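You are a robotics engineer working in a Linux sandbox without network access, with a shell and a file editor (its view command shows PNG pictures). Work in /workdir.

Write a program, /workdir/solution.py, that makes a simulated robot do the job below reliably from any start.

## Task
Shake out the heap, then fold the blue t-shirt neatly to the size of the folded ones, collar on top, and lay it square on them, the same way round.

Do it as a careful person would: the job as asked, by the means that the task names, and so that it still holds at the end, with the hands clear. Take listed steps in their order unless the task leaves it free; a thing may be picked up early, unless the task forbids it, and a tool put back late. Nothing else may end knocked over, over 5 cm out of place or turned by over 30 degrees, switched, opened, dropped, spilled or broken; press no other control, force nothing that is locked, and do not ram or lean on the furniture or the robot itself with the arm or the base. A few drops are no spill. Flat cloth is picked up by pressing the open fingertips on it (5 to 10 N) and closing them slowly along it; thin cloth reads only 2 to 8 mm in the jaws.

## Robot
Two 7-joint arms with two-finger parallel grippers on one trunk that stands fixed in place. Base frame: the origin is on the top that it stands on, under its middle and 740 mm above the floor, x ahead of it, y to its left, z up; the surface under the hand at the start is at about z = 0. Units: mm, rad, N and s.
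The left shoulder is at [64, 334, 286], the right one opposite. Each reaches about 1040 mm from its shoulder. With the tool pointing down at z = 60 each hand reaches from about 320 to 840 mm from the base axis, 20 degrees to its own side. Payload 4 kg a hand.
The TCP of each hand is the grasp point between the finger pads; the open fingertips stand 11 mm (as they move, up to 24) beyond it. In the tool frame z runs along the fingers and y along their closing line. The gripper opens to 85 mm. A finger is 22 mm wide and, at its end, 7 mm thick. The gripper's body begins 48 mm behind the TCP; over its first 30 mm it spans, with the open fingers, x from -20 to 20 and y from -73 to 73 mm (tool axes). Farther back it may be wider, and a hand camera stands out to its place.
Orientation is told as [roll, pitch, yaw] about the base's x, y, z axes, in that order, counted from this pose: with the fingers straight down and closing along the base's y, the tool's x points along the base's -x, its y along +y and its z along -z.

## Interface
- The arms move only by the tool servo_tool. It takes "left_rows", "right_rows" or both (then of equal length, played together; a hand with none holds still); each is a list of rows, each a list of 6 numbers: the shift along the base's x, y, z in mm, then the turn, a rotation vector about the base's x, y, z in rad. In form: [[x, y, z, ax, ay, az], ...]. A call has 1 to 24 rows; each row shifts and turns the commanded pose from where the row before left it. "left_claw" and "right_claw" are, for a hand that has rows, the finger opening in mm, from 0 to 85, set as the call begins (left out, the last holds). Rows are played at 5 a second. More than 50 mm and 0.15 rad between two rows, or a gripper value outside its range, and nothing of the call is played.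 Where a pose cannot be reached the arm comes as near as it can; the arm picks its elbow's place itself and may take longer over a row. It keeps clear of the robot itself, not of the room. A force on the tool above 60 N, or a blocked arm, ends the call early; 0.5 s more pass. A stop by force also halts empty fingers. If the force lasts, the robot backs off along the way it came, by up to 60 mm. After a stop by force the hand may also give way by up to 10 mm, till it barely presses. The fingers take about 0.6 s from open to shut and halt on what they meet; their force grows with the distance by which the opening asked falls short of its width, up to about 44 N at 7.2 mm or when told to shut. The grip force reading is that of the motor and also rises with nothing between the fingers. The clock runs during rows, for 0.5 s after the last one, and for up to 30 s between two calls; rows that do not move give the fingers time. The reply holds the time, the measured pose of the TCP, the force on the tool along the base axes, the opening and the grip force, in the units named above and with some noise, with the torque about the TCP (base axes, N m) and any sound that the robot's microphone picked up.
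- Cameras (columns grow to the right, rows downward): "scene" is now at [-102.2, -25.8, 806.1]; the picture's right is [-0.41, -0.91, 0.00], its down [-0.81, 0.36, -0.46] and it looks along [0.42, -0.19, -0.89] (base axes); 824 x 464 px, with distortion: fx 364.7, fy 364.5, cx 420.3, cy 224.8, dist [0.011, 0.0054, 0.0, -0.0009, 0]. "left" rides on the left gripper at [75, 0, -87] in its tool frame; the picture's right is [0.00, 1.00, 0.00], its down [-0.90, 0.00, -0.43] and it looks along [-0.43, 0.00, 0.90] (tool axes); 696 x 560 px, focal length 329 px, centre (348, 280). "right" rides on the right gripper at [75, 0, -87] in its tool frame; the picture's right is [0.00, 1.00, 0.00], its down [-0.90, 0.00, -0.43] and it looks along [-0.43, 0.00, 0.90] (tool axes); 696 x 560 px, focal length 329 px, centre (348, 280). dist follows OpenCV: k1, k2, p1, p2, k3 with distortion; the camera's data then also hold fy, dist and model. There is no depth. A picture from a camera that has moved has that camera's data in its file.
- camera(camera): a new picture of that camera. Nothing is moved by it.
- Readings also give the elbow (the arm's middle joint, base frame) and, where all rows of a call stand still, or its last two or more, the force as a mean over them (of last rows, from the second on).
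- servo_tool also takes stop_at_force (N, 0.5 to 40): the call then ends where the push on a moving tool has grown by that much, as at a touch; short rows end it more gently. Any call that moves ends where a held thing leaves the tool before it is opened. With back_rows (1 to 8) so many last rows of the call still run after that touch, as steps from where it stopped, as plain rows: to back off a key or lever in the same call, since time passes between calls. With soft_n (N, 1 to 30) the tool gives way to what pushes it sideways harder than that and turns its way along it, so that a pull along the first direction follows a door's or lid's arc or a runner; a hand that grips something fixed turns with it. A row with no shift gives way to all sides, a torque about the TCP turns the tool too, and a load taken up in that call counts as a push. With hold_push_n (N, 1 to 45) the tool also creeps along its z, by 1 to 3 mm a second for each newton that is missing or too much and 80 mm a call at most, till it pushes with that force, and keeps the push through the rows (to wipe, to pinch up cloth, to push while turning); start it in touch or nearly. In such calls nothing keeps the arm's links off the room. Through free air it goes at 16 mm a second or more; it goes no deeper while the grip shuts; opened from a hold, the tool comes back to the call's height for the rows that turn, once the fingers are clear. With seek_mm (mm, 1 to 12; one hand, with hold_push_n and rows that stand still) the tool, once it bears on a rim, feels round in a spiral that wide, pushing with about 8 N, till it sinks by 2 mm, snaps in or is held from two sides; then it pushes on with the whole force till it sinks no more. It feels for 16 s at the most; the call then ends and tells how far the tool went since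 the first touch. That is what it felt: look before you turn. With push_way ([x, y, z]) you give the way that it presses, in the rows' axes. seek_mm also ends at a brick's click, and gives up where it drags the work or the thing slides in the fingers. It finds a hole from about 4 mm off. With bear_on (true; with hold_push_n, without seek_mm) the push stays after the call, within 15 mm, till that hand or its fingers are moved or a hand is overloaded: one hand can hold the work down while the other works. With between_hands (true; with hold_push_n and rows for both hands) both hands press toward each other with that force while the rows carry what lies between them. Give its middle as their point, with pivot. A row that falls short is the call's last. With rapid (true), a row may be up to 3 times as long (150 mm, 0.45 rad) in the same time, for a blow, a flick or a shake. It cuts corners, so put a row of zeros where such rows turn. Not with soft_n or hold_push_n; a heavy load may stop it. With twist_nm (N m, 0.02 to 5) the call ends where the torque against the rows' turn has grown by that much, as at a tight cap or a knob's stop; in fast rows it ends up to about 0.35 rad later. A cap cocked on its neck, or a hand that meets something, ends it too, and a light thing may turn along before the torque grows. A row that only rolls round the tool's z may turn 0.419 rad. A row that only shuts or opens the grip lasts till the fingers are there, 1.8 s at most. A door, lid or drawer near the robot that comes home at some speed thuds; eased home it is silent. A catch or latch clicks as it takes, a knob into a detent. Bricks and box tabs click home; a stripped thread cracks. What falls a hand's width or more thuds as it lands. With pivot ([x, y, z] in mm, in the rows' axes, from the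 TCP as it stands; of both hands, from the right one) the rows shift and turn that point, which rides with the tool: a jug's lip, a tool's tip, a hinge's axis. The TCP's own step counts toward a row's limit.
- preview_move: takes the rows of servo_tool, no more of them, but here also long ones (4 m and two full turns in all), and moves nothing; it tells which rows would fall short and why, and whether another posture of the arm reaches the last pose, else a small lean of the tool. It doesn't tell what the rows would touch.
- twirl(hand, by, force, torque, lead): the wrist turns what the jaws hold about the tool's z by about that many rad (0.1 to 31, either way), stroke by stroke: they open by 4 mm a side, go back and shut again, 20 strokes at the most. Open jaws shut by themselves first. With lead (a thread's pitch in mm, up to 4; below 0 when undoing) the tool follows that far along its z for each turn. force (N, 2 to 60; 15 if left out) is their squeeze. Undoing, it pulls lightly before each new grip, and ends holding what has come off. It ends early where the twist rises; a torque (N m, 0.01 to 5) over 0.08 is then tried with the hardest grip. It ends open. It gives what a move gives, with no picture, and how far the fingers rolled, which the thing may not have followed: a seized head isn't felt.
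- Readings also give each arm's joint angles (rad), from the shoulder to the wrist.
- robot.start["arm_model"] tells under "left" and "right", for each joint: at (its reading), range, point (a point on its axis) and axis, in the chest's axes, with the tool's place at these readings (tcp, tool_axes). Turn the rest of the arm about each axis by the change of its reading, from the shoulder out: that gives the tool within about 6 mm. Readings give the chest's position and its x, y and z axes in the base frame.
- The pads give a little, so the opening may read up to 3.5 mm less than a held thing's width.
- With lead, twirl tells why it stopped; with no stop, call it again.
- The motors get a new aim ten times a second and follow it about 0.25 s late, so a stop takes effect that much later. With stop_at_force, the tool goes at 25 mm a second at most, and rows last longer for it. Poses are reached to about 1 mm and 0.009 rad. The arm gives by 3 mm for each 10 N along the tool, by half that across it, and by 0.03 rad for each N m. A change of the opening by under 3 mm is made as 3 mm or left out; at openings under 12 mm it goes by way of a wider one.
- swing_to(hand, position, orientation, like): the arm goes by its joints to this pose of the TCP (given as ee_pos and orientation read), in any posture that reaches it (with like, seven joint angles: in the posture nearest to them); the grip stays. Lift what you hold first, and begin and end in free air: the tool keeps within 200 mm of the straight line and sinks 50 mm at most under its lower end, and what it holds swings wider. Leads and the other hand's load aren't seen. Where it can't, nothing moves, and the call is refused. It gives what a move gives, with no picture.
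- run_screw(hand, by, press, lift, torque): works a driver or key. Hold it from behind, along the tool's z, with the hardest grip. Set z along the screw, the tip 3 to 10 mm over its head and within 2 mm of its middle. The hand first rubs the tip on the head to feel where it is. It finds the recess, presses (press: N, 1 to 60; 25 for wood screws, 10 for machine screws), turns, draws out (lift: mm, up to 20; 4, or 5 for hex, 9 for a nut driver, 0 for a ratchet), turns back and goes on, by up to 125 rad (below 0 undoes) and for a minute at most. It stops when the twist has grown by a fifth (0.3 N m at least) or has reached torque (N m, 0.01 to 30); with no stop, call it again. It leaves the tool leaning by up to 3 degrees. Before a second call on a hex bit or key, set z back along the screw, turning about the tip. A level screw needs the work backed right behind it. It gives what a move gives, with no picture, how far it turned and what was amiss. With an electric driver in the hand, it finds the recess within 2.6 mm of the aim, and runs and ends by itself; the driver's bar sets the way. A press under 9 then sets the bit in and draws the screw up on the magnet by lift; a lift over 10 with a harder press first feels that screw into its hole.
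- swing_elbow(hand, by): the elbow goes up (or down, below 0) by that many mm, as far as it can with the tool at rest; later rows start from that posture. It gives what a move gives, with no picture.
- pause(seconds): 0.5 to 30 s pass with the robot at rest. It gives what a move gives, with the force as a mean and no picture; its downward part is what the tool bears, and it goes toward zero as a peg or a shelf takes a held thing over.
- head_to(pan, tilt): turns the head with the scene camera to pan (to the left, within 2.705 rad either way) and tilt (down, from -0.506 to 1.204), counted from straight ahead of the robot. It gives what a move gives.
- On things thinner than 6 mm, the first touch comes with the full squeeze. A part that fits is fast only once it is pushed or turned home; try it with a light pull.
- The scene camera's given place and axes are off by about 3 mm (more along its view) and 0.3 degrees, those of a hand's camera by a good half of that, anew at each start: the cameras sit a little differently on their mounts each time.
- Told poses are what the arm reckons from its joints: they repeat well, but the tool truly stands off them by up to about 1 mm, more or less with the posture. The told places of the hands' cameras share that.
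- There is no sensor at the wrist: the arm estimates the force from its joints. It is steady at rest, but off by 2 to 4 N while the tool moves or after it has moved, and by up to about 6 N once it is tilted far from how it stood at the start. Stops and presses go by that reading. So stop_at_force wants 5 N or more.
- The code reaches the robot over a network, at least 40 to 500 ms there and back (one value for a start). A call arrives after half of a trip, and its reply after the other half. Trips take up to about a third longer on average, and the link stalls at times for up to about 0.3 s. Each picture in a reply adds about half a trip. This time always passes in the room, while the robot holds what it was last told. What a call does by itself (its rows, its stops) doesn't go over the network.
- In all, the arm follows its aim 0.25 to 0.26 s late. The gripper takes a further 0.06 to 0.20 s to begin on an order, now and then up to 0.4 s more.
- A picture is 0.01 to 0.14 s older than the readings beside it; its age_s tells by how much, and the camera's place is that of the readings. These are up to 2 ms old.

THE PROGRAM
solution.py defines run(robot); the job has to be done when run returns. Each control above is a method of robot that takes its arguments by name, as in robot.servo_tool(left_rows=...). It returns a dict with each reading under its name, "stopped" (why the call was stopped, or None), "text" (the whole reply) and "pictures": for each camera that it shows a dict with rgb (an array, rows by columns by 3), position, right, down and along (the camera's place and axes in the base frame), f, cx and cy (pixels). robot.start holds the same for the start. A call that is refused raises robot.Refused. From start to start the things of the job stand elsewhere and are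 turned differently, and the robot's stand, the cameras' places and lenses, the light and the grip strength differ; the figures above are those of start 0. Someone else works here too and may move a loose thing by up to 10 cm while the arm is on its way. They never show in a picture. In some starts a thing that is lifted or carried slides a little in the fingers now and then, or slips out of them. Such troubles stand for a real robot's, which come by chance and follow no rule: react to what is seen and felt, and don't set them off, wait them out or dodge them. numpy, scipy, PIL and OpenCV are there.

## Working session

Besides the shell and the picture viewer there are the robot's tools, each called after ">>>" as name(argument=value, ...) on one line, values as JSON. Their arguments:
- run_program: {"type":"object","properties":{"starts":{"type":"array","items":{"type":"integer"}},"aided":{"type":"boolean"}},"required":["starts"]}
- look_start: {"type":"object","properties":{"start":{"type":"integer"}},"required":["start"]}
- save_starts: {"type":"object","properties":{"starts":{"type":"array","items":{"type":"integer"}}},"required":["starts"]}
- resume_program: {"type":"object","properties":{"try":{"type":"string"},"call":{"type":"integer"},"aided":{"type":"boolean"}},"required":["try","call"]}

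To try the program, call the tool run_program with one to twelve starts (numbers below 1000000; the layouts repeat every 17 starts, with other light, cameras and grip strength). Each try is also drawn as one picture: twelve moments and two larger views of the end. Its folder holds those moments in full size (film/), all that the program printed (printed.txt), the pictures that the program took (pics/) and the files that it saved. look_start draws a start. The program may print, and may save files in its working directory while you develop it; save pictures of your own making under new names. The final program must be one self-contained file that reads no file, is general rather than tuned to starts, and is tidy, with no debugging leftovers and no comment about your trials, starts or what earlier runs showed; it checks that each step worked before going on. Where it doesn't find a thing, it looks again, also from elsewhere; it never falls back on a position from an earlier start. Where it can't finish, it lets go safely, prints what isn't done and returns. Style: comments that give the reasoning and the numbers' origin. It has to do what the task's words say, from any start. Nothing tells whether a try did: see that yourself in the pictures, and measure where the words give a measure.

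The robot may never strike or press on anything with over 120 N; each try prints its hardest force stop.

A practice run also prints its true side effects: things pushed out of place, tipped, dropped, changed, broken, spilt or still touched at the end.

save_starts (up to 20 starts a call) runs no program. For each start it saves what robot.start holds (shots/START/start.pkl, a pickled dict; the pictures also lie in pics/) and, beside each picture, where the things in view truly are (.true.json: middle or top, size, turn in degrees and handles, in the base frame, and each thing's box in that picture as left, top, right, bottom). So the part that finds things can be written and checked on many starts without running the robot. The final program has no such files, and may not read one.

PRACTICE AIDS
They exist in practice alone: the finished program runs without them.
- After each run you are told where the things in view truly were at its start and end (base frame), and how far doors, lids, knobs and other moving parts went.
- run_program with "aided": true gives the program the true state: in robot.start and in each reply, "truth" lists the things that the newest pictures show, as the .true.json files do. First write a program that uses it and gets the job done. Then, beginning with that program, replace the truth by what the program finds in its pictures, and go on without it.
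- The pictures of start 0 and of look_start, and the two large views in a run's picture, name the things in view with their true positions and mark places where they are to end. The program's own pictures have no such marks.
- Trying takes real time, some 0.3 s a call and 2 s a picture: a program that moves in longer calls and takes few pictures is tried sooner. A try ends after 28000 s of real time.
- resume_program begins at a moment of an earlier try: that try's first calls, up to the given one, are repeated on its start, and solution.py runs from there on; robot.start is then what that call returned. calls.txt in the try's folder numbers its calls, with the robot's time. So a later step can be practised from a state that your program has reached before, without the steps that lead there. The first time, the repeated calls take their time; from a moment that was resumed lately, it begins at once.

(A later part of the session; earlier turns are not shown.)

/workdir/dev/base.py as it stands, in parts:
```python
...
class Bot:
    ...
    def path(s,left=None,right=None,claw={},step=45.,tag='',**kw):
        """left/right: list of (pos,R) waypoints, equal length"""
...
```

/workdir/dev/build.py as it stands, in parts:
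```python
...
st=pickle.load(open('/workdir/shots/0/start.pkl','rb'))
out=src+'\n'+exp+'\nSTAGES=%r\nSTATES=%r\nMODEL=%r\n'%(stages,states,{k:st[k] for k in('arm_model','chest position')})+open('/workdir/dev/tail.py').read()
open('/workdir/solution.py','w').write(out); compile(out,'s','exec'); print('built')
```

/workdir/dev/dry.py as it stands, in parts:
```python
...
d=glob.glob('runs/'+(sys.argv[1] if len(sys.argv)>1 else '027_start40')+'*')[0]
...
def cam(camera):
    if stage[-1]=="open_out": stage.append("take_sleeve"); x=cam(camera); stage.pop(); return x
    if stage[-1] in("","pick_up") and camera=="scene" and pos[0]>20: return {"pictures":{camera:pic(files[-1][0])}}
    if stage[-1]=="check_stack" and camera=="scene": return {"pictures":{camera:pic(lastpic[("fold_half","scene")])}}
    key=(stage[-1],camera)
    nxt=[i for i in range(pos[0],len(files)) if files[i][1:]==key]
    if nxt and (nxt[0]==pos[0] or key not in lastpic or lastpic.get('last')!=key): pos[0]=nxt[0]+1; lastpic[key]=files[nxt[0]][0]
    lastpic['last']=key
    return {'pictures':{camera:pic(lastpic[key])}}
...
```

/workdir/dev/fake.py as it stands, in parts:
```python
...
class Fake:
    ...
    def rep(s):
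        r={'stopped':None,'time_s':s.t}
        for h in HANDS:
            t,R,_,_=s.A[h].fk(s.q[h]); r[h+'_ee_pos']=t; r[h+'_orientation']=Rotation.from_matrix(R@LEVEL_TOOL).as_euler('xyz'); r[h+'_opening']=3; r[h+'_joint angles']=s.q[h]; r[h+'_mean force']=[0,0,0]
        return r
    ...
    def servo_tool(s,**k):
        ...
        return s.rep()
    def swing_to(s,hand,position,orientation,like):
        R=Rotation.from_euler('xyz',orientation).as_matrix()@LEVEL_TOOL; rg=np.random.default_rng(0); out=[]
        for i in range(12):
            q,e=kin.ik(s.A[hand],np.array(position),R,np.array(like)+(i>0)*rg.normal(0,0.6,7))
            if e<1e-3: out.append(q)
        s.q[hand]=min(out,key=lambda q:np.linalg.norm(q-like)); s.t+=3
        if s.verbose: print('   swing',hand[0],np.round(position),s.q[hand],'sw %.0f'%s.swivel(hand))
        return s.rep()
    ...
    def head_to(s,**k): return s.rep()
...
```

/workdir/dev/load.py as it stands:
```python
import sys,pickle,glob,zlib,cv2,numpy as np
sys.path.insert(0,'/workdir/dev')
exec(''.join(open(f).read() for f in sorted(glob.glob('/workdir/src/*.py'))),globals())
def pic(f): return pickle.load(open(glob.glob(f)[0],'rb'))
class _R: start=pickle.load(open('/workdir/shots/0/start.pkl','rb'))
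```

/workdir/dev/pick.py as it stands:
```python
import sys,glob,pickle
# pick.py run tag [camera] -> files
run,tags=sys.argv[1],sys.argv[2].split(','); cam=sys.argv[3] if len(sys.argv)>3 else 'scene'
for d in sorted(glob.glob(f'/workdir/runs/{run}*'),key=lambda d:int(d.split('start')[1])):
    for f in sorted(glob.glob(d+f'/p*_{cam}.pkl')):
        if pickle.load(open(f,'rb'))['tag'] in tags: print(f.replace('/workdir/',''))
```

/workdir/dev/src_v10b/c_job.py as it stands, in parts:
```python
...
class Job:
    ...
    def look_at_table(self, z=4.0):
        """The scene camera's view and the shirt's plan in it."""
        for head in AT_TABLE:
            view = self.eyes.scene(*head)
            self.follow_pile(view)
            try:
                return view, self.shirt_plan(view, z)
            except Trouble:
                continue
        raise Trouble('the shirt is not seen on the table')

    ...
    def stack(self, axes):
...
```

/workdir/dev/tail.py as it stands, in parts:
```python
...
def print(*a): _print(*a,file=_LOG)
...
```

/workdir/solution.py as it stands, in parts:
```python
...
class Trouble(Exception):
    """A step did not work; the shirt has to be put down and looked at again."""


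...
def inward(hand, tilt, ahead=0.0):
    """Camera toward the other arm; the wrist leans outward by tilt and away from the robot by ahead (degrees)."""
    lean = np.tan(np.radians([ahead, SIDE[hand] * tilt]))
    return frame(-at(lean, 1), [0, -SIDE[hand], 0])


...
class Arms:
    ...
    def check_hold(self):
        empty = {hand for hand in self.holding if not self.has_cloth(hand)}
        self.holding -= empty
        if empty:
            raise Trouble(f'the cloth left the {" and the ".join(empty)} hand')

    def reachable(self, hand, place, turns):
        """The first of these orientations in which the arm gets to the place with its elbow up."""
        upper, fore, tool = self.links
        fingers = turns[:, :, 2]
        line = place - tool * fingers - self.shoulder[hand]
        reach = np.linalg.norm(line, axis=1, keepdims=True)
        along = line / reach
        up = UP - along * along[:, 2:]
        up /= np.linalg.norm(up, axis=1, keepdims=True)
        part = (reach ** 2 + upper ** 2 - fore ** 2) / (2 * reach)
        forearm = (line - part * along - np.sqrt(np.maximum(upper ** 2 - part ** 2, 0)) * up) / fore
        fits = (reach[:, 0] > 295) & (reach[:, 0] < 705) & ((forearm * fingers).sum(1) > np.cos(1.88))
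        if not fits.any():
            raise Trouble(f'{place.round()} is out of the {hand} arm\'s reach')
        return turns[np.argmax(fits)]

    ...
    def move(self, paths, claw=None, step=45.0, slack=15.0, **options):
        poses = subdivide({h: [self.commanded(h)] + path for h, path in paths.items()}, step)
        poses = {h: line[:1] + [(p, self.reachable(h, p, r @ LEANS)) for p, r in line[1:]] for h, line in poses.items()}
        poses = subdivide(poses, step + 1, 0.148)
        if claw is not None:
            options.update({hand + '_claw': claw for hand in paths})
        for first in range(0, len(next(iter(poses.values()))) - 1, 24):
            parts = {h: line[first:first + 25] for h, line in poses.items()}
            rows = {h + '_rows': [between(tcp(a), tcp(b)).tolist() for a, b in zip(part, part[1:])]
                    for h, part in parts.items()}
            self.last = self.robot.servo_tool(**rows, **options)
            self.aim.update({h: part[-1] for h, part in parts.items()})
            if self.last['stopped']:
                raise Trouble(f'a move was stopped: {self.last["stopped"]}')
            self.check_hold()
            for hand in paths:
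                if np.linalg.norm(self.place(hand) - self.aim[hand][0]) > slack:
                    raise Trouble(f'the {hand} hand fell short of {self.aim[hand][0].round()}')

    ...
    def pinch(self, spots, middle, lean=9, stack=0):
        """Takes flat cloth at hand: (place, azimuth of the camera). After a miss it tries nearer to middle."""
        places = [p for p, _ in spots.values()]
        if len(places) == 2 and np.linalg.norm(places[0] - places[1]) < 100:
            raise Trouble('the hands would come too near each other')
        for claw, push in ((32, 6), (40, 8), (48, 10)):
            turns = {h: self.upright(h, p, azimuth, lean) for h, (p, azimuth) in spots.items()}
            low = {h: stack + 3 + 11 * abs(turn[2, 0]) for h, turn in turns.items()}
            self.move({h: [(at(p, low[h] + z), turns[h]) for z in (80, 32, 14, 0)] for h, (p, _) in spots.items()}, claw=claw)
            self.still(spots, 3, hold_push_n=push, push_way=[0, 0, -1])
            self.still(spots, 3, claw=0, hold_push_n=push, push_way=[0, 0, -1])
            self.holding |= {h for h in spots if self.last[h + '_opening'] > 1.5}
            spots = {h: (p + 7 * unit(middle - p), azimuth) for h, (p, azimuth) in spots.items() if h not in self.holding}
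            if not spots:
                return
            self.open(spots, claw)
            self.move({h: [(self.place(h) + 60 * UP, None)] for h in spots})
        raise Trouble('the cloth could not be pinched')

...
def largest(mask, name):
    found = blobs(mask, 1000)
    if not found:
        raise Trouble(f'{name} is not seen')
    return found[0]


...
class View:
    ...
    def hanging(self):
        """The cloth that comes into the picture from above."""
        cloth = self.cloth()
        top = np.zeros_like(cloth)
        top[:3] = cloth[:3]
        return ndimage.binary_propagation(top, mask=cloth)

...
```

View /tmp/a.png

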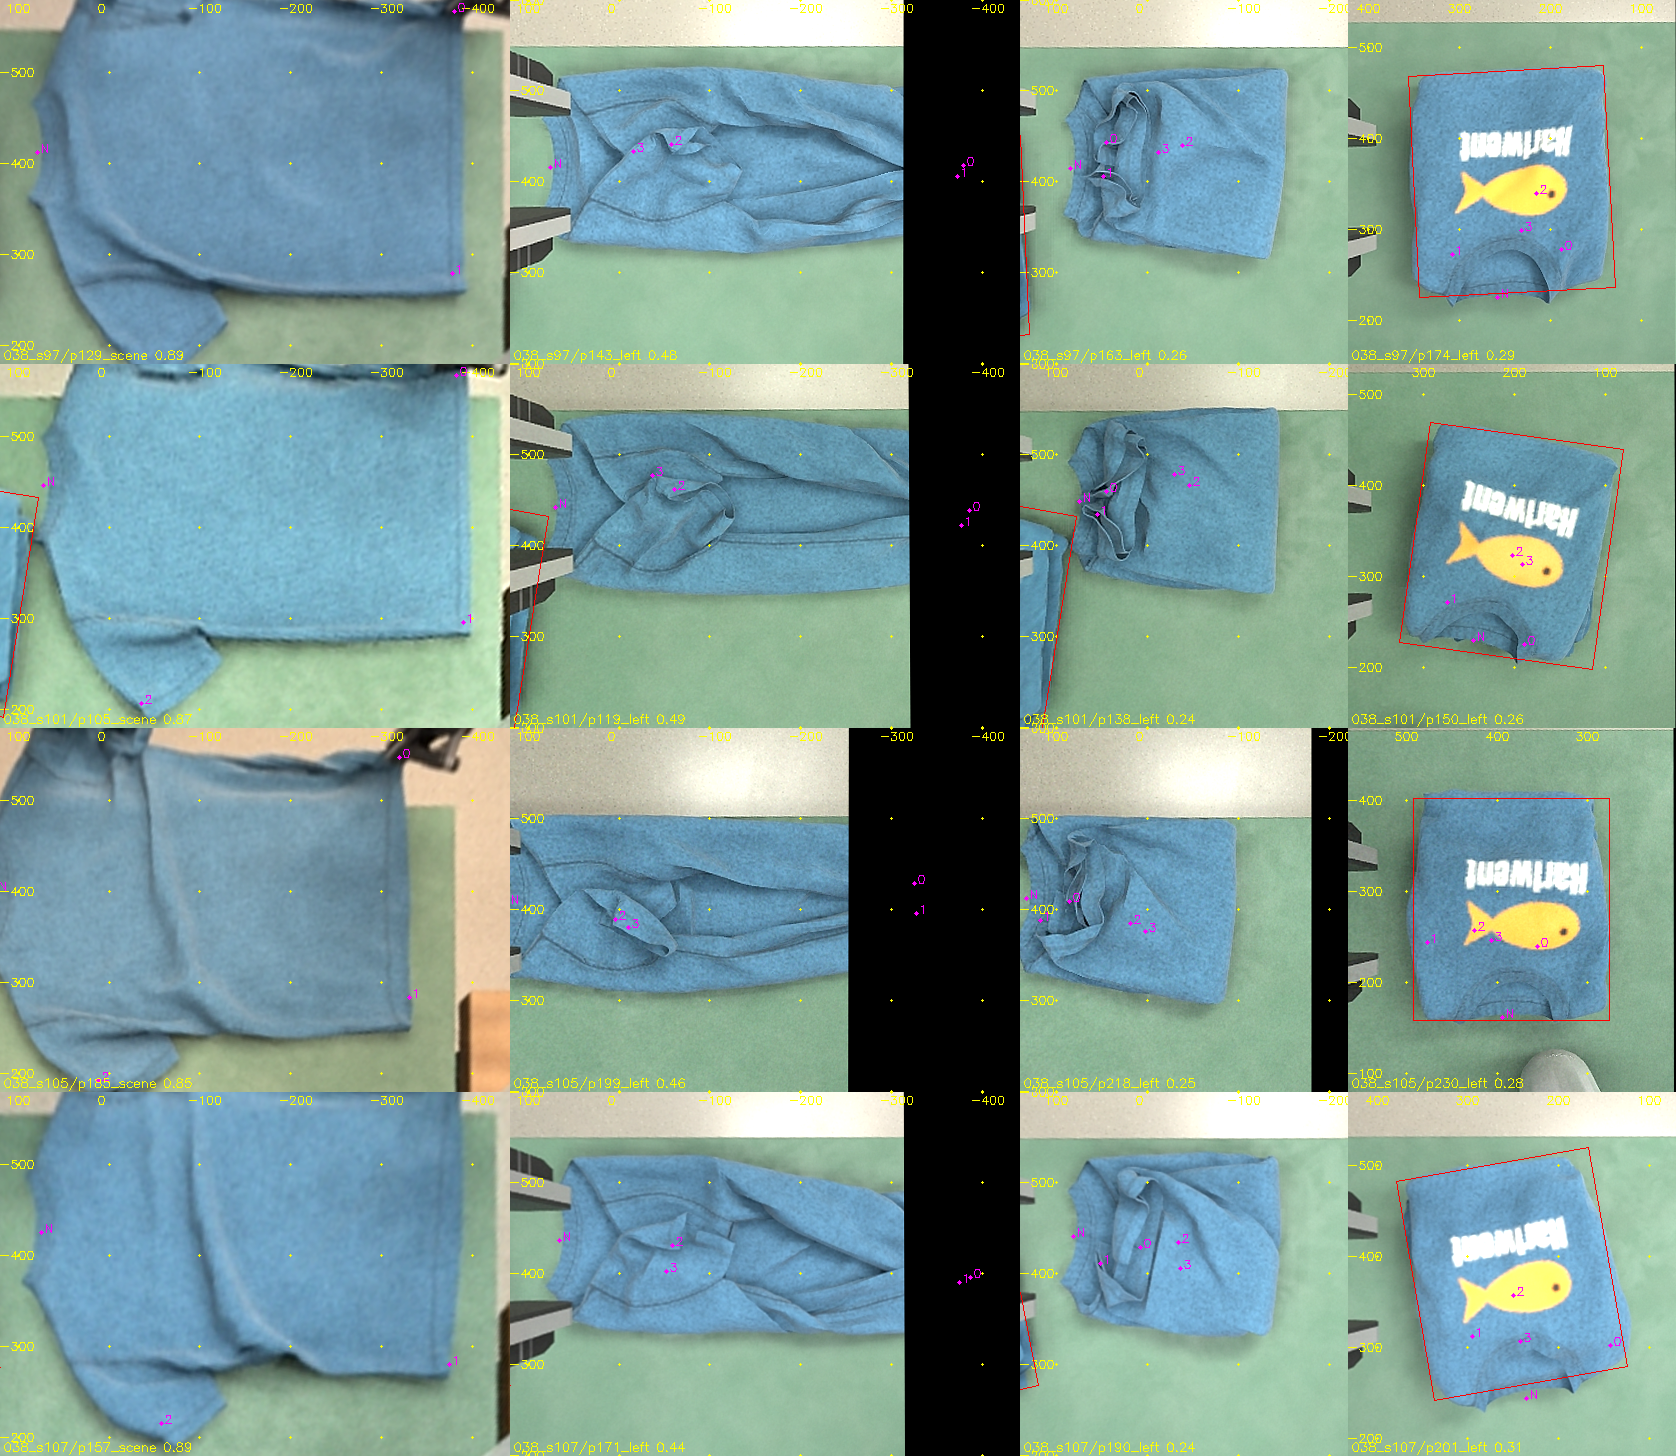

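```bash
cd /workdir && cat > src/a_core.py <<'EOF'
"""Shakes out a heaped t-shirt, folds it to the size of the folded ones and lays it square on their pile.

1. Survey. The table's edges and the pile's place, turn, size and height are measured in pictures.
2. Shaking out. The shirt is hung up, shaken and passed from hand to hand by its lowest tip. What hangs
   lowest is a corner, and what hangs lowest from a corner is the opposite one.
3. Laying flat. Laid down along that diagonal, the shirt shows a free sleeve. Held by this sleeve and the
   hem corner below it, it is drawn flat over the table, and turned over until it lies on its front.
4. Folding. Both sides go to the middle, then the hem goes up to the collar.
5. Stacking. Lifted by its fold, the package hangs and is laid down backward, which brings the collar on top.

Each step is checked by the jaws' opening or in a picture. If one has not worked, the shirt is put down
and the job begins again from wherever it then lies. Lengths are in mm, in the base frame unless a
comment names another; the table's top is z = 0.
"""
import cv2
import numpy as np
from scipy import ndimage, optimize
from scipy.spatial.transform import Rotation


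class Trouble(Exception):
    """A step did not work; the shirt has to be put down and looked at again."""


# An outline that is nothing like a shirt's can also leave a measurement without any points to work on.
FAULTS = (Trouble, ValueError, IndexError, cv2.error)


# ---------------------------------------------------------------------------------------------- The arms
# A pose is (place of the fingertips, tool axes as a matrix's columns); the hand's camera is on the tool's +x.

HANDS = ('left', 'right')
OTHER = {'left': 'right', 'right': 'left'}
SIDE = {'left': 1.0, 'right': -1.0}
UP = np.array([0.0, 0.0, 1.0])
LEVEL_TOOL = np.diag([-1.0, 1.0, -1.0])             # the tool's axes at orientation [0, 0, 0]
TIP = 24.0                                          # closing fingertips stand this far beyond the TCP
HAND_CAMERA = np.array([75.0, 0.0, -87.0 - TIP])    # from the fingertips, in the tool's axes
ELBOW_UP = [-0.5, 0.5, -0.5, 1.5, -0.3, 1.3, 1.6]   # elbow high, and no joint near an end of its range
EMPTY = 0.6                                         # cloth keeps the jaws 2 mm apart or more; empty they read 0


def unit(v):
    v = np.asarray(v, float)
    return v / np.linalg.norm(v)


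def at(xy, z):
    return np.array([xy[0], xy[1], z], float)


def heading(angle):
    return np.array([np.cos(angle), np.sin(angle)])


def bearing(way):
    return np.degrees(np.arctan2(way[1], way[0]))


def frame(fingers, camera):
    """Tool axes with the fingers along one direction and the camera on the side of another."""
    z = unit(fingers)
    x = unit(np.asarray(camera, float) - z * np.dot(camera, z))
    return np.stack([x, np.cross(z, x), z], 1)


def downward(azimuth, tilt=0.0):
    """Fingers down, camera on the side of azimuth, wrist leaning away from that side by tilt (degrees)."""
    side = at(heading(np.radians(azimuth)), 0)
    return frame(np.sin(np.radians(tilt)) * side - np.cos(np.radians(tilt)) * UP, side)


def inward(hand, tilt, ahead=0.0):
    """Camera toward the other arm; the wrist leans outward by tilt and away from the robot by ahead (degrees)."""
    lean = np.tan(np.radians([ahead, SIDE[hand] * tilt]))
    return frame(-at(lean, 1), [0, -SIDE[hand], 0])


def between(a, b):
    """The shift and the rotation vector that lead from one pose to another."""
    return np.r_[b[0] - a[0], Rotation.from_matrix(b[1] @ a[1].T).as_rotvec()]


def tcp(pose):
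    return pose[0] - TIP * pose[1][:, 2], pose[1]


def subdivide(paths, step, turn=0.13):
    """Cuts the hands' paths into equally many rows. A pose without axes keeps those of the one before."""
    lines = {hand: path[:1] for hand, path in paths.items()}
    for poses in list(zip(*paths.values()))[1:]:
        legs = {}
        for hand, (p, r) in zip(paths, poses):
            legs[hand] = between(lines[hand][-1], (np.asarray(p, float), lines[hand][-1][1] if r is None else r))
        count = max(max(np.linalg.norm(d[:3]) / step, np.linalg.norm(d[3:]) / turn) for d in legs.values())
        count = max(1, int(np.ceil(count)))
        for hand, leg in legs.items():
            p, r = lines[hand][-1]
            lines[hand] += [(p + k * leg[:3], Rotation.from_rotvec(k * leg[3:]).as_matrix() @ r)
                            for k in np.arange(1, count + 1) / count]
    return lines


def lean_table():
    """Leans of the tool toward all sides, the smallest first. Held cloth hardly minds how the hand leans."""
    angle, around = np.meshgrid(np.radians(np.arange(0, 80, 1.5)), np.radians(np.arange(0, 360, 15)), indexing='ij')
    vectors = angle[..., None] * np.dstack([np.cos(around), np.sin(around), 0 * around])
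    return Rotation.from_rotvec(vectors.reshape(-1, 3)).as_matrix()


LEANS = lean_table()


class Arms:
    """Moves both hands along paths of poses and keeps track of which of them hold cloth."""

    def __init__(self, robot):
        self.robot = robot
        self.last = robot.start
        self.aim = {h: self.pose(h) for h in HANDS}
        self.holding = set()
        # The second, fourth and sixth joints are the shoulder, the elbow and the wrist.
        model = robot.start['arm_model']
        self.shoulder = {h: np.add(model[h]['point'][1], robot.start['chest position']) for h in HANDS}
        chain = model['left']['point'][1::2] + [model['left']['tcp']]
        self.links = np.linalg.norm(np.diff(chain, axis=0), axis=1) + [0, 0, TIP]

    def pose(self, hand):
        turn = Rotation.from_euler('xyz', self.last[hand + '_orientation']).as_matrix() @ LEVEL_TOOL
        return self.last[hand + '_ee_pos'] + TIP * turn[:, 2], turn

    def place(self, hand):
        return self.pose(hand)[0]

    def has_cloth(self, hand):
        return self.last[hand + '_opening'] > EMPTY

    def check_hold(self):
        empty = {hand for hand in self.holding if not self.has_cloth(hand)}
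        self.holding -= empty
        if empty:
            raise Trouble(f'the cloth left the {" and the ".join(empty)} hand')

    def reachable(self, hand, place, turns):
        """The first of these orientations in which the arm gets to the place with its elbow up."""
        upper, fore, tool = self.links
        fingers = turns[:, :, 2]
        line = place - tool * fingers - self.shoulder[hand]
        reach = np.linalg.norm(line, axis=1, keepdims=True)
        along = line / reach
        up = UP - along * along[:, 2:]
        up /= np.linalg.norm(up, axis=1, keepdims=True)
        part = (reach ** 2 + upper ** 2 - fore ** 2) / (2 * reach)
        forearm = (line - part * along - np.sqrt(np.maximum(upper ** 2 - part ** 2, 0)) * up) / fore
        # The elbow's range keeps the wrist 270 to 720 from the shoulder, and the wrist bends by 2.04 rad.
        fits = (reach[:, 0] > 295) & (reach[:, 0] < 705) & ((forearm * fingers).sum(1) > np.cos(1.88))
        if not fits.any():
            raise Trouble(f"{place.round()} is out of the {hand} arm's reach")
        return turns[np.argmax(fits)]

    def commanded(self, hand):
        """The pose that rows count from: the last aim, unless the hand has ended somewhere else."""
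        (p, r), (q, s) = self.pose(hand), self.aim[hand]
        near = np.linalg.norm(p - q) < 5 and Rotation.from_matrix(r @ s.T).magnitude() < 0.03
        return (q, s) if near else (p, r)

    def move(self, paths, claw=None, step=45.0, slack=15.0):
        """Plays the hands' paths together, leaning each tool as far as its arm's reach demands."""
        poses = subdivide({h: [self.commanded(h)] + path for h, path in paths.items()}, step)
        poses = {h: line[:1] + [(p, self.reachable(h, p, r @ LEANS)) for p, r in line[1:]]
                 for h, line in poses.items()}
        # A row may hold 50 mm of the TCP's way and 0.15 rad; a call 24 rows.
        poses = subdivide(poses, step + 1, 0.148)
        claws = {} if claw is None else {hand + '_claw': claw for hand in paths}
        for first in range(0, len(next(iter(poses.values()))) - 1, 24):
            parts = {h: line[first:first + 25] for h, line in poses.items()}
            rows = {h + '_rows': [between(tcp(a), tcp(b)).tolist() for a, b in zip(part, part[1:])]
                    for h, part in parts.items()}
            self.last = self.robot.servo_tool(**rows, **claws)
            self.aim.update({h: part[-1] for h, part in parts.items()})
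            if self.last['stopped']:
                raise Trouble(f'a move was stopped: {self.last["stopped"]}')
            self.check_hold()
            for hand in paths:
                if np.linalg.norm(self.place(hand) - self.aim[hand][0]) > slack:
                    raise Trouble(f'the {hand} hand fell short of {self.aim[hand][0].round()}')

    def go(self, hand, place, turn=None, **options):
        self.move({hand: [(place, turn)]}, **options)

    def swing(self, hand, place, turn):
        """Goes by the joints, which also undoes any awkward posture that the arm has drifted into."""
        turn = self.reachable(hand, place, turn @ LEANS)
        angles = Rotation.from_matrix(turn @ LEVEL_TOOL).as_euler('xyz')
        try:
            self.last = self.robot.swing_to(hand=hand, position=tcp((place, turn))[0].tolist(),
                                            orientation=angles.tolist(), like=ELBOW_UP)
            self.aim[hand] = (np.asarray(place, float), turn)
        except self.robot.Refused:
            self.go(hand, place, turn)

    def still(self, hands, count, claw=None, **options):
        options.update({hand + '_rows': [[0.0] * 6] * count for hand in hands})
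        if claw is not None:
            options.update({hand + '_claw': claw for hand in hands})
        self.last = self.robot.servo_tool(**options)

    def close(self, hand):
        """Shuts the jaws and says whether there is cloth in them."""
        self.still([hand], 1, claw=0)
        if self.has_cloth(hand):
            self.holding.add(hand)
        return hand in self.holding

    def open(self, hands, claw):
        self.holding -= set(hands)
        self.still(hands, 1, claw=claw)

    def let_go(self, hands, claw=28):
        """Opens a little only and backs out along the fingers, so that they do not spread or drag the cloth."""
        self.open(hands, claw)
        self.move({h: [(self.place(h) - 30 * self.pose(h)[1][:, 2], None), (self.place(h) + 130 * UP, None)]
                   for h in hands})

    def upright(self, hand, spot, azimuth, lean):
        """Tool axes near this azimuth and lean (degrees) that keep both fingertips level, so that both press."""
        options = sorted(((yaw, tilt) for yaw in range(-90, 91, 15) for tilt in range(-45, 46, 3)),
                         key=lambda o: abs(o[0]) + abs(o[1] - lean))
        turns = np.array([downward(azimuth + yaw, tilt) for yaw, tilt in options])
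        return self.reachable(hand, at(spot, 3), turns)

    def pinch(self, spots, middle, lean=9, floor=0):
        """Takes flat cloth that lies floor mm high; spots holds each hand's place and its camera's azimuth.

        The fingertips press with 6 to 10 N and close along the cloth. A narrow opening gathers little of it;
        a hand that comes up empty tries wider, harder and nearer to middle.
        """
        places = [p for p, _ in spots.values()]
        if len(places) == 2 and np.linalg.norm(places[0] - places[1]) < 100:
            raise Trouble('the hands would come too near each other')
        for claw, push in ((32, 6), (40, 8), (48, 10)):
            turns = {h: self.upright(h, p, azimuth, lean) for h, (p, azimuth) in spots.items()}
            # A leaning finger touches with its edge, 11 mm from its middle. The rows shorten toward the touch.
            low = {h: floor + 3 + 11 * abs(turn[2, 0]) for h, turn in turns.items()}
            self.move({h: [(at(p, low[h] + z), turns[h]) for z in (80, 32, 14, 0)] for h, (p, _) in spots.items()},
                      claw=claw)
            self.still(spots, 3, hold_push_n=push, push_way=[0, 0, -1])
            self.still(spots, 3, claw=0, hold_push_n=push, push_way=[0, 0, -1])
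            self.holding |= {h for h in spots if self.last[h + '_opening'] > 1.5}
            spots = {h: (p + 7 * unit(middle - p), azimuth) for h, (p, azimuth) in spots.items()
                     if h not in self.holding}
            if not spots:
                return
            self.open(spots, claw)
            self.move({h: [(self.place(h) + 60 * UP, None)] for h in spots})
        raise Trouble('the cloth could not be pinched')

    def shake(self, mm):
        """Jerks the held cloth down and up twice. The rows of zeros keep the turns from being cut."""
        rows = [[0, 0, k * mm, 0, 0, 0] for k in (-1, 0, 1, 0, -1, 0, 1, 0)]
        self.last = self.robot.servo_tool(rapid=True, **{hand + '_rows': rows for hand in self.holding})
        self.check_hold()


# ---------------------------------------------------------------------------------------------- The cameras
# A plan is a picture redrawn as if seen from straight above, on a grid that covers the whole table.

CELL = 2.0
CORNER = np.array([-60.0, -640.0])
PLAN = CORNER + CELL * np.moveaxis(np.mgrid[0:400, 0:720], 0, -1)
X, Y = PLAN[..., 0], PLAN[..., 1]

# A hue is (log green/red, log blue/green). Shade does not alter it, and a camera's colour cast shifts all
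# hues alike, so the step from the green table's hue to the blue cloth's is the same in any light.
SHIRT_STEP = np.array([0.18, 0.355])


def disc(radius):
    return cv2.getStructuringElement(cv2.MORPH_ELLIPSE, (2 * radius + 1, 2 * radius + 1))


def opened(mask, radius):
    return cv2.morphologyEx(mask.astype(np.uint8), cv2.MORPH_OPEN, disc(radius)) > 0


def closed(mask, radius):
    return cv2.morphologyEx(mask.astype(np.uint8), cv2.MORPH_CLOSE, disc(radius)) > 0


def grown(mask, mm):
    return ndimage.distance_transform_edt(~mask) * CELL <= mm


def blobs(mask, least):
    """The mask's connected parts of at least so many cells, the largest first."""
    labels, _ = ndimage.label(mask)
    sizes = np.bincount(labels.ravel())[1:]
    return [labels == k + 1 for k in np.argsort(-sizes) if sizes[k] >= least]


def largest(mask, name):
    found = blobs(mask, 1000)
    if not found:
        raise Trouble(f'{name} is not seen')
    return found[0]


def lookup(plan, points, outside=0.0):
    cells = np.moveaxis((np.asarray(points) - CORNER) / CELL, -1, 0)
    return ndimage.map_coordinates(plan.astype(np.float32), cells, order=1, cval=outside)


class View:
    """One picture: where points of the room lie in it, and which of its pixels are table, cloth or print."""

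    def __init__(self, picture, table_hue=None, shift=(0, 0)):
        self.picture = picture
        self.origin = picture['position'] + at(shift, 0)
        self.axes = np.array([picture['right'], picture['down'], picture['along']], float)
        # The blur and the offset keep the grain of dark pixels out of the hue.
        light = np.log(cv2.GaussianBlur(picture['rgb'].astype(np.float32), (0, 0), 1.0) + 4)
        self.light = light.mean(2)
        self.clipped = light > np.log(250)
        self.hue = np.stack([light[..., 1] - light[..., 0], light[..., 2] - light[..., 1]], -1)
        if table_hue is not None:
            self.classify(table_hue)

    def classify(self, table_hue):
        """Sets blue, which is above zero on the cloth, and the mask of the table."""
        green, blue = np.moveaxis(self.hue - table_hue.astype(np.float32), -1, 0)
        # The cloth's edge is half way along the step. Greys are less green than the table, so they drop out.
        self.blue = np.minimum(green + blue - SHIRT_STEP.sum() / 2, np.minimum(green + 0.04, blue - 0.1) * 2)
        # Where a channel is overexposed, only the lack of red still tells the cloth.
        glare = self.hue.sum(2) - max(table_hue.sum(), 0) - 0.15
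        self.blue = np.where(self.clipped[..., 1] | self.clipped[..., 2], glare, self.blue)
        self.table = (np.abs(green) < 0.11) & (np.abs(blue) < 0.12)

    def pixels(self, points):
        """Column, row and depth of points, by OpenCV's lens model."""
        p = self.picture
        x, y, depth = np.moveaxis((points - self.origin) @ self.axes.T, -1, 0)
        x, y = x / np.maximum(depth, 1.0), y / np.maximum(depth, 1.0)
        if p.get('dist') is not None:
            k1, k2, p1, p2, k3 = p['dist']
            r = np.minimum(x * x + y * y, 4.0)
            k = 1 + r * (k1 + r * (k2 + r * k3))
            x, y = x * k + 2 * p1 * x * y + p2 * (r + 2 * x * x), y * k + p1 * (r + 2 * y * y) + 2 * p2 * x * y
        u = np.where(depth > 1, p['cx'] + p['f'] * x, -1e4)
        return u, p['cy'] + p.get('fy', p['f']) * y, depth

    def sample(self, image, points, outside):
        u, v, _ = self.pixels(points)
        return ndimage.map_coordinates(image.astype(np.float32), [v, u], order=1, cval=outside)

    def plan(self, image, z=0.0, outside=0.0):
        return self.sample(image, np.dstack([PLAN, np.full(X.shape, z)]), outside)

    def off(self, mask, points):
        """By how many mm each point misses the mask, across the line of sight."""
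        gap = self.sample(ndimage.distance_transform_edt(~mask), points, 1e3)
        return gap * self.pixels(points)[2] / self.picture['f']

    def table_top(self):
        return largest(opened(self.plan(self.table) > 0.5, 3), 'the table')

    def cloth(self):
        return ndimage.binary_fill_holes(closed(opened(self.blue > 0, 1), 2))

    def hanging(self):
        """The cloth that comes into the picture from above."""
        cloth = self.cloth()
        top = np.zeros_like(cloth)
        top[:3] = cloth[:3]
        return ndimage.binary_propagation(top, mask=cloth)

    def printed(self):
        """The print: whatever is ringed by the cloth's blue and is lighter than it."""
        cloth = self.cloth()
        if not cloth.any():
            return cloth
        lighter = (self.light > np.median(self.light[cloth]) + 0.15) | self.clipped[..., 0]
        return cloth & (self.blue < -0.05) & lighter


class Eyes:
    """The three cameras, with the table's hue in each and the error of its given place."""

    def __init__(self, robot):
        self.robot = robot
        self.table_hue = {}
        self.shift = {}
        self.head = None

    def look(self, camera):
        picture = self.robot.camera(camera=camera)['pictures'][camera]
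        return View(picture, self.table_hue.get(camera), self.shift.get(camera, (0, 0)))

    def scene(self, pan, tilt):
        if self.head != (pan, tilt):
            self.robot.head_to(pan=pan, tilt=tilt)
            self.head = (pan, tilt)
        return self.look('scene')

    def calibrate(self, camera, view, table):
        """Takes the table's hue from a part of the plan that is mostly table."""
        u, v, _ = view.pixels(np.c_[PLAN[table], np.zeros(table.sum())])
        rows, columns = view.light.shape
        # A hand's own fingers stand in the lower part of its pictures.
        free = rows if camera == 'scene' else 0.55 * rows
        seen = (u >= 0) & (u < columns) & (v >= 0) & (v < free)
        pixels = v[seen].astype(int), u[seen].astype(int)
        hues, sound = view.hue[pixels], ~view.clipped[pixels].any(1)
        hues = hues[sound] if sound.mean() > 0.5 else hues[hues[:, 0] > -hues[:, 1] - 0.2]
        hue = np.median(hues, 0)
        for _ in range(3):
            hue = np.median(hues[np.abs(hues - hue).max(1) < 0.12], 0)
        self.table_hue[camera] = hue
        view.classify(hue)


EOF
cat > src/b_shape.py <<'EOF'
# ---------------------------------------------------------------------------------------------- The shirt's shape
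# On the shirt, u runs across from the middle and v from the collar's corners down to the hem. It is laid
# with the collar to the robot's left, so its near side has u < 0.

# Half of the flat shirt's measured outline: neck, collar corner, shoulder, sleeve, cuff, armpit, hem.
OUTLINE = np.array([[0, 15], [30, 12], [57, 0], [155, 49], [215, 88], [272, 134], [209, 225], [168, 205],
                    [163, 478], [0, 478]], float)
COLLAR_CORNER, SLEEVE_TIP, HEM_CORNER = OUTLINE[[2, 5, 8]]
LENGTH = HEM_CORNER[1]
NEAR = np.array([-1, 1])                # mirrors a point to the near side
HOLD = 12.0                             # a pinch lies half a finger's width inside the cloth's edge
SLEEVE_GRIP = np.array([208.0, 98.0])   # on the sleeve's top edge: a pull from there also tautens the shoulder


def along_line(corners, step=6.0):
    parts = [np.linspace(a, b, max(2, int(np.linalg.norm(b - a) / step)), endpoint=False)
             for a, b in zip(corners[:-1], corners[1:])]
    return np.concatenate(parts)


# Stretches of the outline that lie free, and can be fitted, while the hands hold the far side.
NECKLINE = np.concatenate([OUTLINE[2:0:-1] * NEAR, OUTLINE[:3]])
NECK_EDGE = along_line(np.concatenate([[[-80, 12]], NECKLINE, [[80, 12]]]), 3.0)
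COLLAR_EDGE = along_line(np.concatenate([[[-140, 42]], NECKLINE, [[95, 19]]]))
SLEEVE_EDGE = along_line(np.concatenate([[[90, 16]], OUTLINE[3:6], [[235, 188]]]), 4.0) * NEAR
NEAR_EDGE = along_line(np.array([[-167, 250], HEM_CORNER * NEAR, [60, LENGTH]]))


class Axes:
    """A shirt's own frame on the table; at angle 0 its u is the base's x."""

    def __init__(self, origin, angle):
        self.origin, self.angle = np.asarray(origin, float), angle
        self.u, self.v = heading(angle), heading(angle - np.pi / 2)

    def out(self, points):
        return self.origin + np.asarray(points, float) @ np.array([self.u, self.v])

    def into(self, points):
        return (np.asarray(points, float) - self.origin) @ np.array([self.u, self.v]).T


def box_of(mask):
    """Middle, sides and turn of the smallest rectangle round the mask."""
    (x, y), (a, b), angle = cv2.minAreaRect(PLAN[mask].astype(np.float32))
    return np.array([x, y]), np.array([a, b]), np.radians(angle)


def area(mask):
    return mask.sum() * CELL ** 2


def filled(mask):
    return area(mask) / box_of(mask)[1].prod()


def depth_in(mask):
    """Signed distance from the mask's edge, above zero inside."""
    inside, outside = ndimage.distance_transform_edt(mask), ndimage.distance_transform_edt(~mask)
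    return CELL * np.where(mask, inside - 0.5, 0.5 - outside)


def corner(mask, region, way, inset):
    """A point of the mask in the region, inset from its edge, as far as it gets in the direction way."""
    points = PLAN[(depth_in(mask) >= inset) & region]
    if not len(points):
        raise Trouble('there is no cloth where a corner should be')
    reach = points @ unit(way)
    return points[reach > reach.max() - CELL].mean(0)


def table_corner(top):
    """Where the table's far edge (x) meets its right one (y). Medians pass over things that hide an edge."""
    far, right = np.where(top, X, -1e3).max(0), np.where(top, Y, 1e3).min(1)
    rough = np.percentile(far[top.any(0)], 70), np.percentile(right[top.any(1)], 30)
    return np.array([np.median(far[np.abs(Y[0] - rough[1] - 115) < 85]),
                     np.median(right[np.abs(X[:, 0] - rough[0] + 90) < 60])])


def fit_edge(mask, points, angles, anchor, region):
    """Lays points of the outline along the mask's edge. Gives their frame and by how much each one misses.

    The anchor is tried on all of the edge in the region, at all the angles (degrees), with the cloth on the
    side of the chest. Misses count up to 15 mm only, so that one fold cannot pull the whole fit aside.
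    """
    depth = depth_in(mask)
    to_chest = [0, 150] - points
    inner = points + 12 * to_chest / np.linalg.norm(to_chest, axis=1, keepdims=True)
    places = PLAN[::2, ::2][((np.abs(depth) < 5) & region)[::2, ::2]]
    if not len(places):
        raise Trouble('the shirt has no edge where it was laid')
    found = []
    for angle in np.radians(angles):
        turned = Axes([0, 0], angle)
        origins = places - turned.out(anchor)
        miss = np.minimum(np.abs(lookup(depth, origins[:, None] + turned.out(points), -99)), 15).mean(1)
        miss += 15 * (lookup(depth, origins[:, None] + turned.out(inner), -99) < 0).mean(1)
        # In hundredths of a radian, the angle moves the points about as much as mm of the origin do.
        found.append((miss.min(), *origins[miss.argmin()], 100 * angle))
    rough = np.array(min(found)[1:])

    def placed(shift):
        return Axes((rough + shift)[:2], (rough + shift)[2] / 100)

    def misses(shift):
        return lookup(depth, placed(shift).out(points), -99)

    shift = optimize.least_squares(misses, np.ones(3), loss='cauchy', f_scale=3, diff_step=0.1).x
    return placed(shift), misses(shift)


def free_sleeve(shirt):
    """The frame of a shirt that lies along its diagonal with a sleeve toward the robot, else None.

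    The diagonal from a sleeve's tip to the opposite hem corner runs at 40 to 50 degrees to the shirt's middle
    line. A flat sleeve fits its outline to about one pixel of the scene camera, which is 2.5 mm.
    """
    axes, misses = fit_edge(shirt, SLEEVE_EDGE, np.arange(19, 76, 4), SLEEVE_TIP * NEAR, X < X[shirt].min() + 50)
    print('diagonal', np.minimum(np.abs(misses), 15).mean(), axes.origin, np.degrees(axes.angle), area(shirt))  # dbg
    return axes if np.minimum(np.abs(misses), 15).mean() < 2.6 and 20 < np.degrees(axes.angle) < 65 else None


def neck_offset(mask, axes):
    """How far along u the collar lies off the frame's middle line."""
    shifts = np.moveaxis(np.mgrid[-50:51:2, -24:25:2], 0, -1).reshape(-1, 2)
    misses = np.abs(lookup(depth_in(mask), axes.out(shifts[:, None] + NECK_EDGE), -99))
    return shifts[np.minimum(misses, 10).mean(1).argmin(), 0]


def centred(mask, axes):
    """The frame on a folded shirt's middle line, from the collar on; its length, and its width every 20 mm."""
    u, v = axes.into(PLAN[mask]).T
    # The sloping shoulders and a slanting hem are no part of the sides.
    rows = np.arange(v.max() - 30, v.min() + 40, -20)
    if len(rows) < 6:
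        raise Trouble('the folded shirt is not seen whole')
    sides = np.array([(row.min(), row.max()) for row in (u[np.abs(v - k) < 3] for k in rows)])
    print('outline v', v.min().round(), v.max().round(), '\n   near', sides[::-1, 0].round(), '\n   far ', sides[::-1, 1].round())  # dbg
    slope, offset = np.polyfit(rows, sides.mean(1), 1)
    middle = Axes(axes.out([offset + slope * v.min(), v.min()]), axes.angle + np.arctan(slope))
    return middle, np.ptp(v), np.ptp(sides, axis=1)


def end_corners(mask, axes, inset):
    """Spots (u, v) in the two corners at the end that lies away from the collar."""
    u, v = axes.into(PLAN[mask]).T
    band = u[np.abs(v - v.max() + 45) < 8]
    # The two grippers need 108 mm between their middles.
    inset = min(inset, (np.ptp(band) - 108) / 2)
    if inset < 0:
        raise Trouble('the end is too narrow for both hands')
    spots = {}
    for hand, across in (('left', band.min() + inset), ('right', band.max() - inset)):
        # Both fingertips have to be on the cloth, also where its end is rounded or slants.
        edge = min(v[np.abs(u - across - k * SIDE[hand]) < 3].max() for k in (-inset / 2, 10))
        spots[hand] = np.array([across, edge - HOLD])
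    print('corners', spots)  # dbg
    return spots


EOF
grep -n "shade\|stack=" dev/*.py | head -20; cat dev/fake.py; cat dev/dry.py; cat dev/stages.txt
```

```text
# kinematic stand-in for the robot: checks reach along the rows
exec(open('/workdir/dev/load.py').read())
import kin
np.set_printoptions(precision=1,suppress=True,linewidth=200)
class Fake:
    Refused=RuntimeError
    def __init__(s,start=0):
        s.start=pickle.load(open(f'/workdir/shots/{start}/start.pkl','rb')); s.A={h:kin.Arm(s.start,h) for h in HANDS}
        s.q={h:np.array(s.start[h+'_joint angles']) for h in HANDS}; s.t=0; s.verbose=True
    def rep(s):
        r={'stopped':None,'time_s':s.t}
        for h in HANDS:
            t,R,_,_=s.A[h].fk(s.q[h]); r[h+'_ee_pos']=t; r[h+'_orientation']=Rotation.from_matrix(R@LEVEL_TOOL).as_euler('xyz'); r[h+'_opening']=3; r[h+'_joint angles']=s.q[h]; r[h+'_mean force']=[0,0,0]
        return r
    def swivel(s,h):
        t,R,P,_=s.A[h].fk(s.q[h]); S,E,W=P[1],P[3],P[5]; n=unit(W-S); up=unit(UP-n*n[2])
        return np.degrees(np.arctan2((E-S)@np.cross(up,n),(E-S)@up))
    def gap(s):
        pts={}
        for h in HANDS:
            t,R,P,_=s.A[h].fk(s.q[h]); pts[h]=np.concatenate([np.linspace(P[0],P[1],5),np.linspace(P[1],P[3],10),np.linspace(P[3],P[5],10),np.linspace(P[5],t-70*R[:,2],8),[t+R@[75,0,-87]]])
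        return np.linalg.norm(pts['left'][:,None]-pts['right'][None],axis=2).min()
    def servo_tool(s,**k):
        hs=[h for h in HANDS if h+'_rows' in k]; n=len(k[hs[0]+'_rows']); s.t+=0.2*n+0.8; assert n<=24
        pose={h:s.A[h].fk(s.q[h])[:2] for h in hs}; worst={h:0 for h in hs}; lim={h:np.zeros(7) for h in hs}; gap=1e3
        for i in range(n):
            for h in hs:
                row=np.array(k[h+'_rows'][i]); f=3 if k.get('rapid') else 1
                assert np.linalg.norm(row[:3])<=50*f and np.linalg.norm(row[3:])<=0.15*f,row
                pose[h]=(pose[h][0]+row[:3],Rotation.from_rotvec(row[3:]).as_matrix()@pose[h][1])
                s.q[h],e=kin.ik(s.A[h],*pose[h],s.q[h]); worst[h]=max(worst[h],e); lim[h]=np.maximum(lim[h],np.abs(s.q[h])/s.A[h].rng[:,1])
            gap=min(gap,s.gap())
        for h in hs:
            bad=worst[h]>0.01 or lim[h].max()>0.985 or gap<100
            if s.verbose or bad: print('  ',h[0],n,pose[h][0].round(),'fingers',(pose[h][1][:,2]*100).round(),'q',s.q[h],'sw %.0f gap %.0f'%(s.swivel(h),gap),'LIMIT %s e %.2f'%(np.flatnonzero(lim[h]>0.985)+1,worst[h]) if bad else '')
        return s.rep()
    def swing_to(s,hand,position,orientation,like):
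        R=Rotation.from_euler('xyz',orientation).as_matrix()@LEVEL_TOOL; rg=np.random.default_rng(0); out=[]
        for i in range(12):
            q,e=kin.ik(s.A[hand],np.array(position),R,np.array(like)+(i>0)*rg.normal(0,0.6,7))
            if e<1e-3: out.append(q)
        s.q[hand]=min(out,key=lambda q:np.linalg.norm(q-like)); s.t+=3
        if s.verbose: print('   swing',hand[0],np.round(position),s.q[hand],'sw %.0f'%s.swivel(hand))
        return s.rep()
    def pause(s,seconds): return s.rep()
    def head_to(s,**k): return s.rep()
def load_state(job,f):
    st=pickle.loads(zlib.decompress(open(glob.glob(f)[0],'rb').read())); job.__dict__.update({k:Axes(*v[1:]) if isinstance(v,tuple) and isinstance(v[0],str) else v for k,v in st['job'].items()}); job.eyes.table_hue=st['hue']; job.eyes.shift=st.get('shift',{}); return st
def surveyed(d):
    s=int(d.split('start')[1]); job=Job(Fake(s%17)); job.robot.verbose=False
    seq=iter(sorted(glob.glob(d+'/p*.pkl'))); job.robot.camera=lambda camera:{'pictures':{camera:pic(next(seq))}}
    import io,contextlib
    job.measure_pile=lambda *a:None
    with contextlib.redirect_stdout(io.StringIO()): job.survey()
    del job.measure_pile
    return job
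import functools,subprocess
surveyed=functools.lru_cache(None)(surveyed)
def picks(run,tags,cam='scene'): return subprocess.getoutput(f'python3 /workdir/dev/pick.py {run} {tags} {cam}').split()
exec(open('dev/fake.py').read())
import sys
d=glob.glob('runs/'+(sys.argv[1] if len(sys.argv)>1 else '027_start40')+'*')[0]
files=[(f,pic(f)['tag'],f.split('_')[-1][:-4]) for f in sorted(glob.glob(d+'/p*.pkl'))]
r=Fake(int(d.split('start')[1])%17); r.verbose=len(sys.argv)>2; stage=['']; pos=[0]; lastpic={}
def wrap(name):
    f=getattr(Job,name)
    def g(self,*a,**k):
        stage.append(name)
        if r.verbose: print('==',name)
        try: return f(self,*a,**k)
        finally: stage.pop()
    setattr(Job,name,g)
for n in open('dev/stages.txt').read().split():
    if hasattr(Job,n): wrap(n)
def cam(camera):
    if stage[-1]=="open_out": stage.append("take_sleeve"); x=cam(camera); stage.pop(); return x
    if stage[-1] in("","pick_up") and camera=="scene" and pos[0]>20: return {"pictures":{camera:pic(files[-1][0])}}
    if stage[-1]=="check_stack" and camera=="scene": return {"pictures":{camera:pic(lastpic[("fold_half","scene")])}}
    key=(stage[-1],camera)
    nxt=[i for i in range(pos[0],len(files)) if files[i][1:]==key]
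    if nxt and (nxt[0]==pos[0] or key not in lastpic or lastpic.get('last')!=key): pos[0]=nxt[0]+1; lastpic[key]=files[nxt[0]][0]
    lastpic['last']=key
    return {'pictures':{camera:pic(lastpic[key])}}
r.camera=cam
run(r); print(r.t)
survey measure_pile pick_up take_lowest hand_over lay_diagonal take_sleeve change_ends open_out hold_side lay_side pull_straight turn_over take_near_side fold_side fold_half take_folded stack check_stack put_down
```

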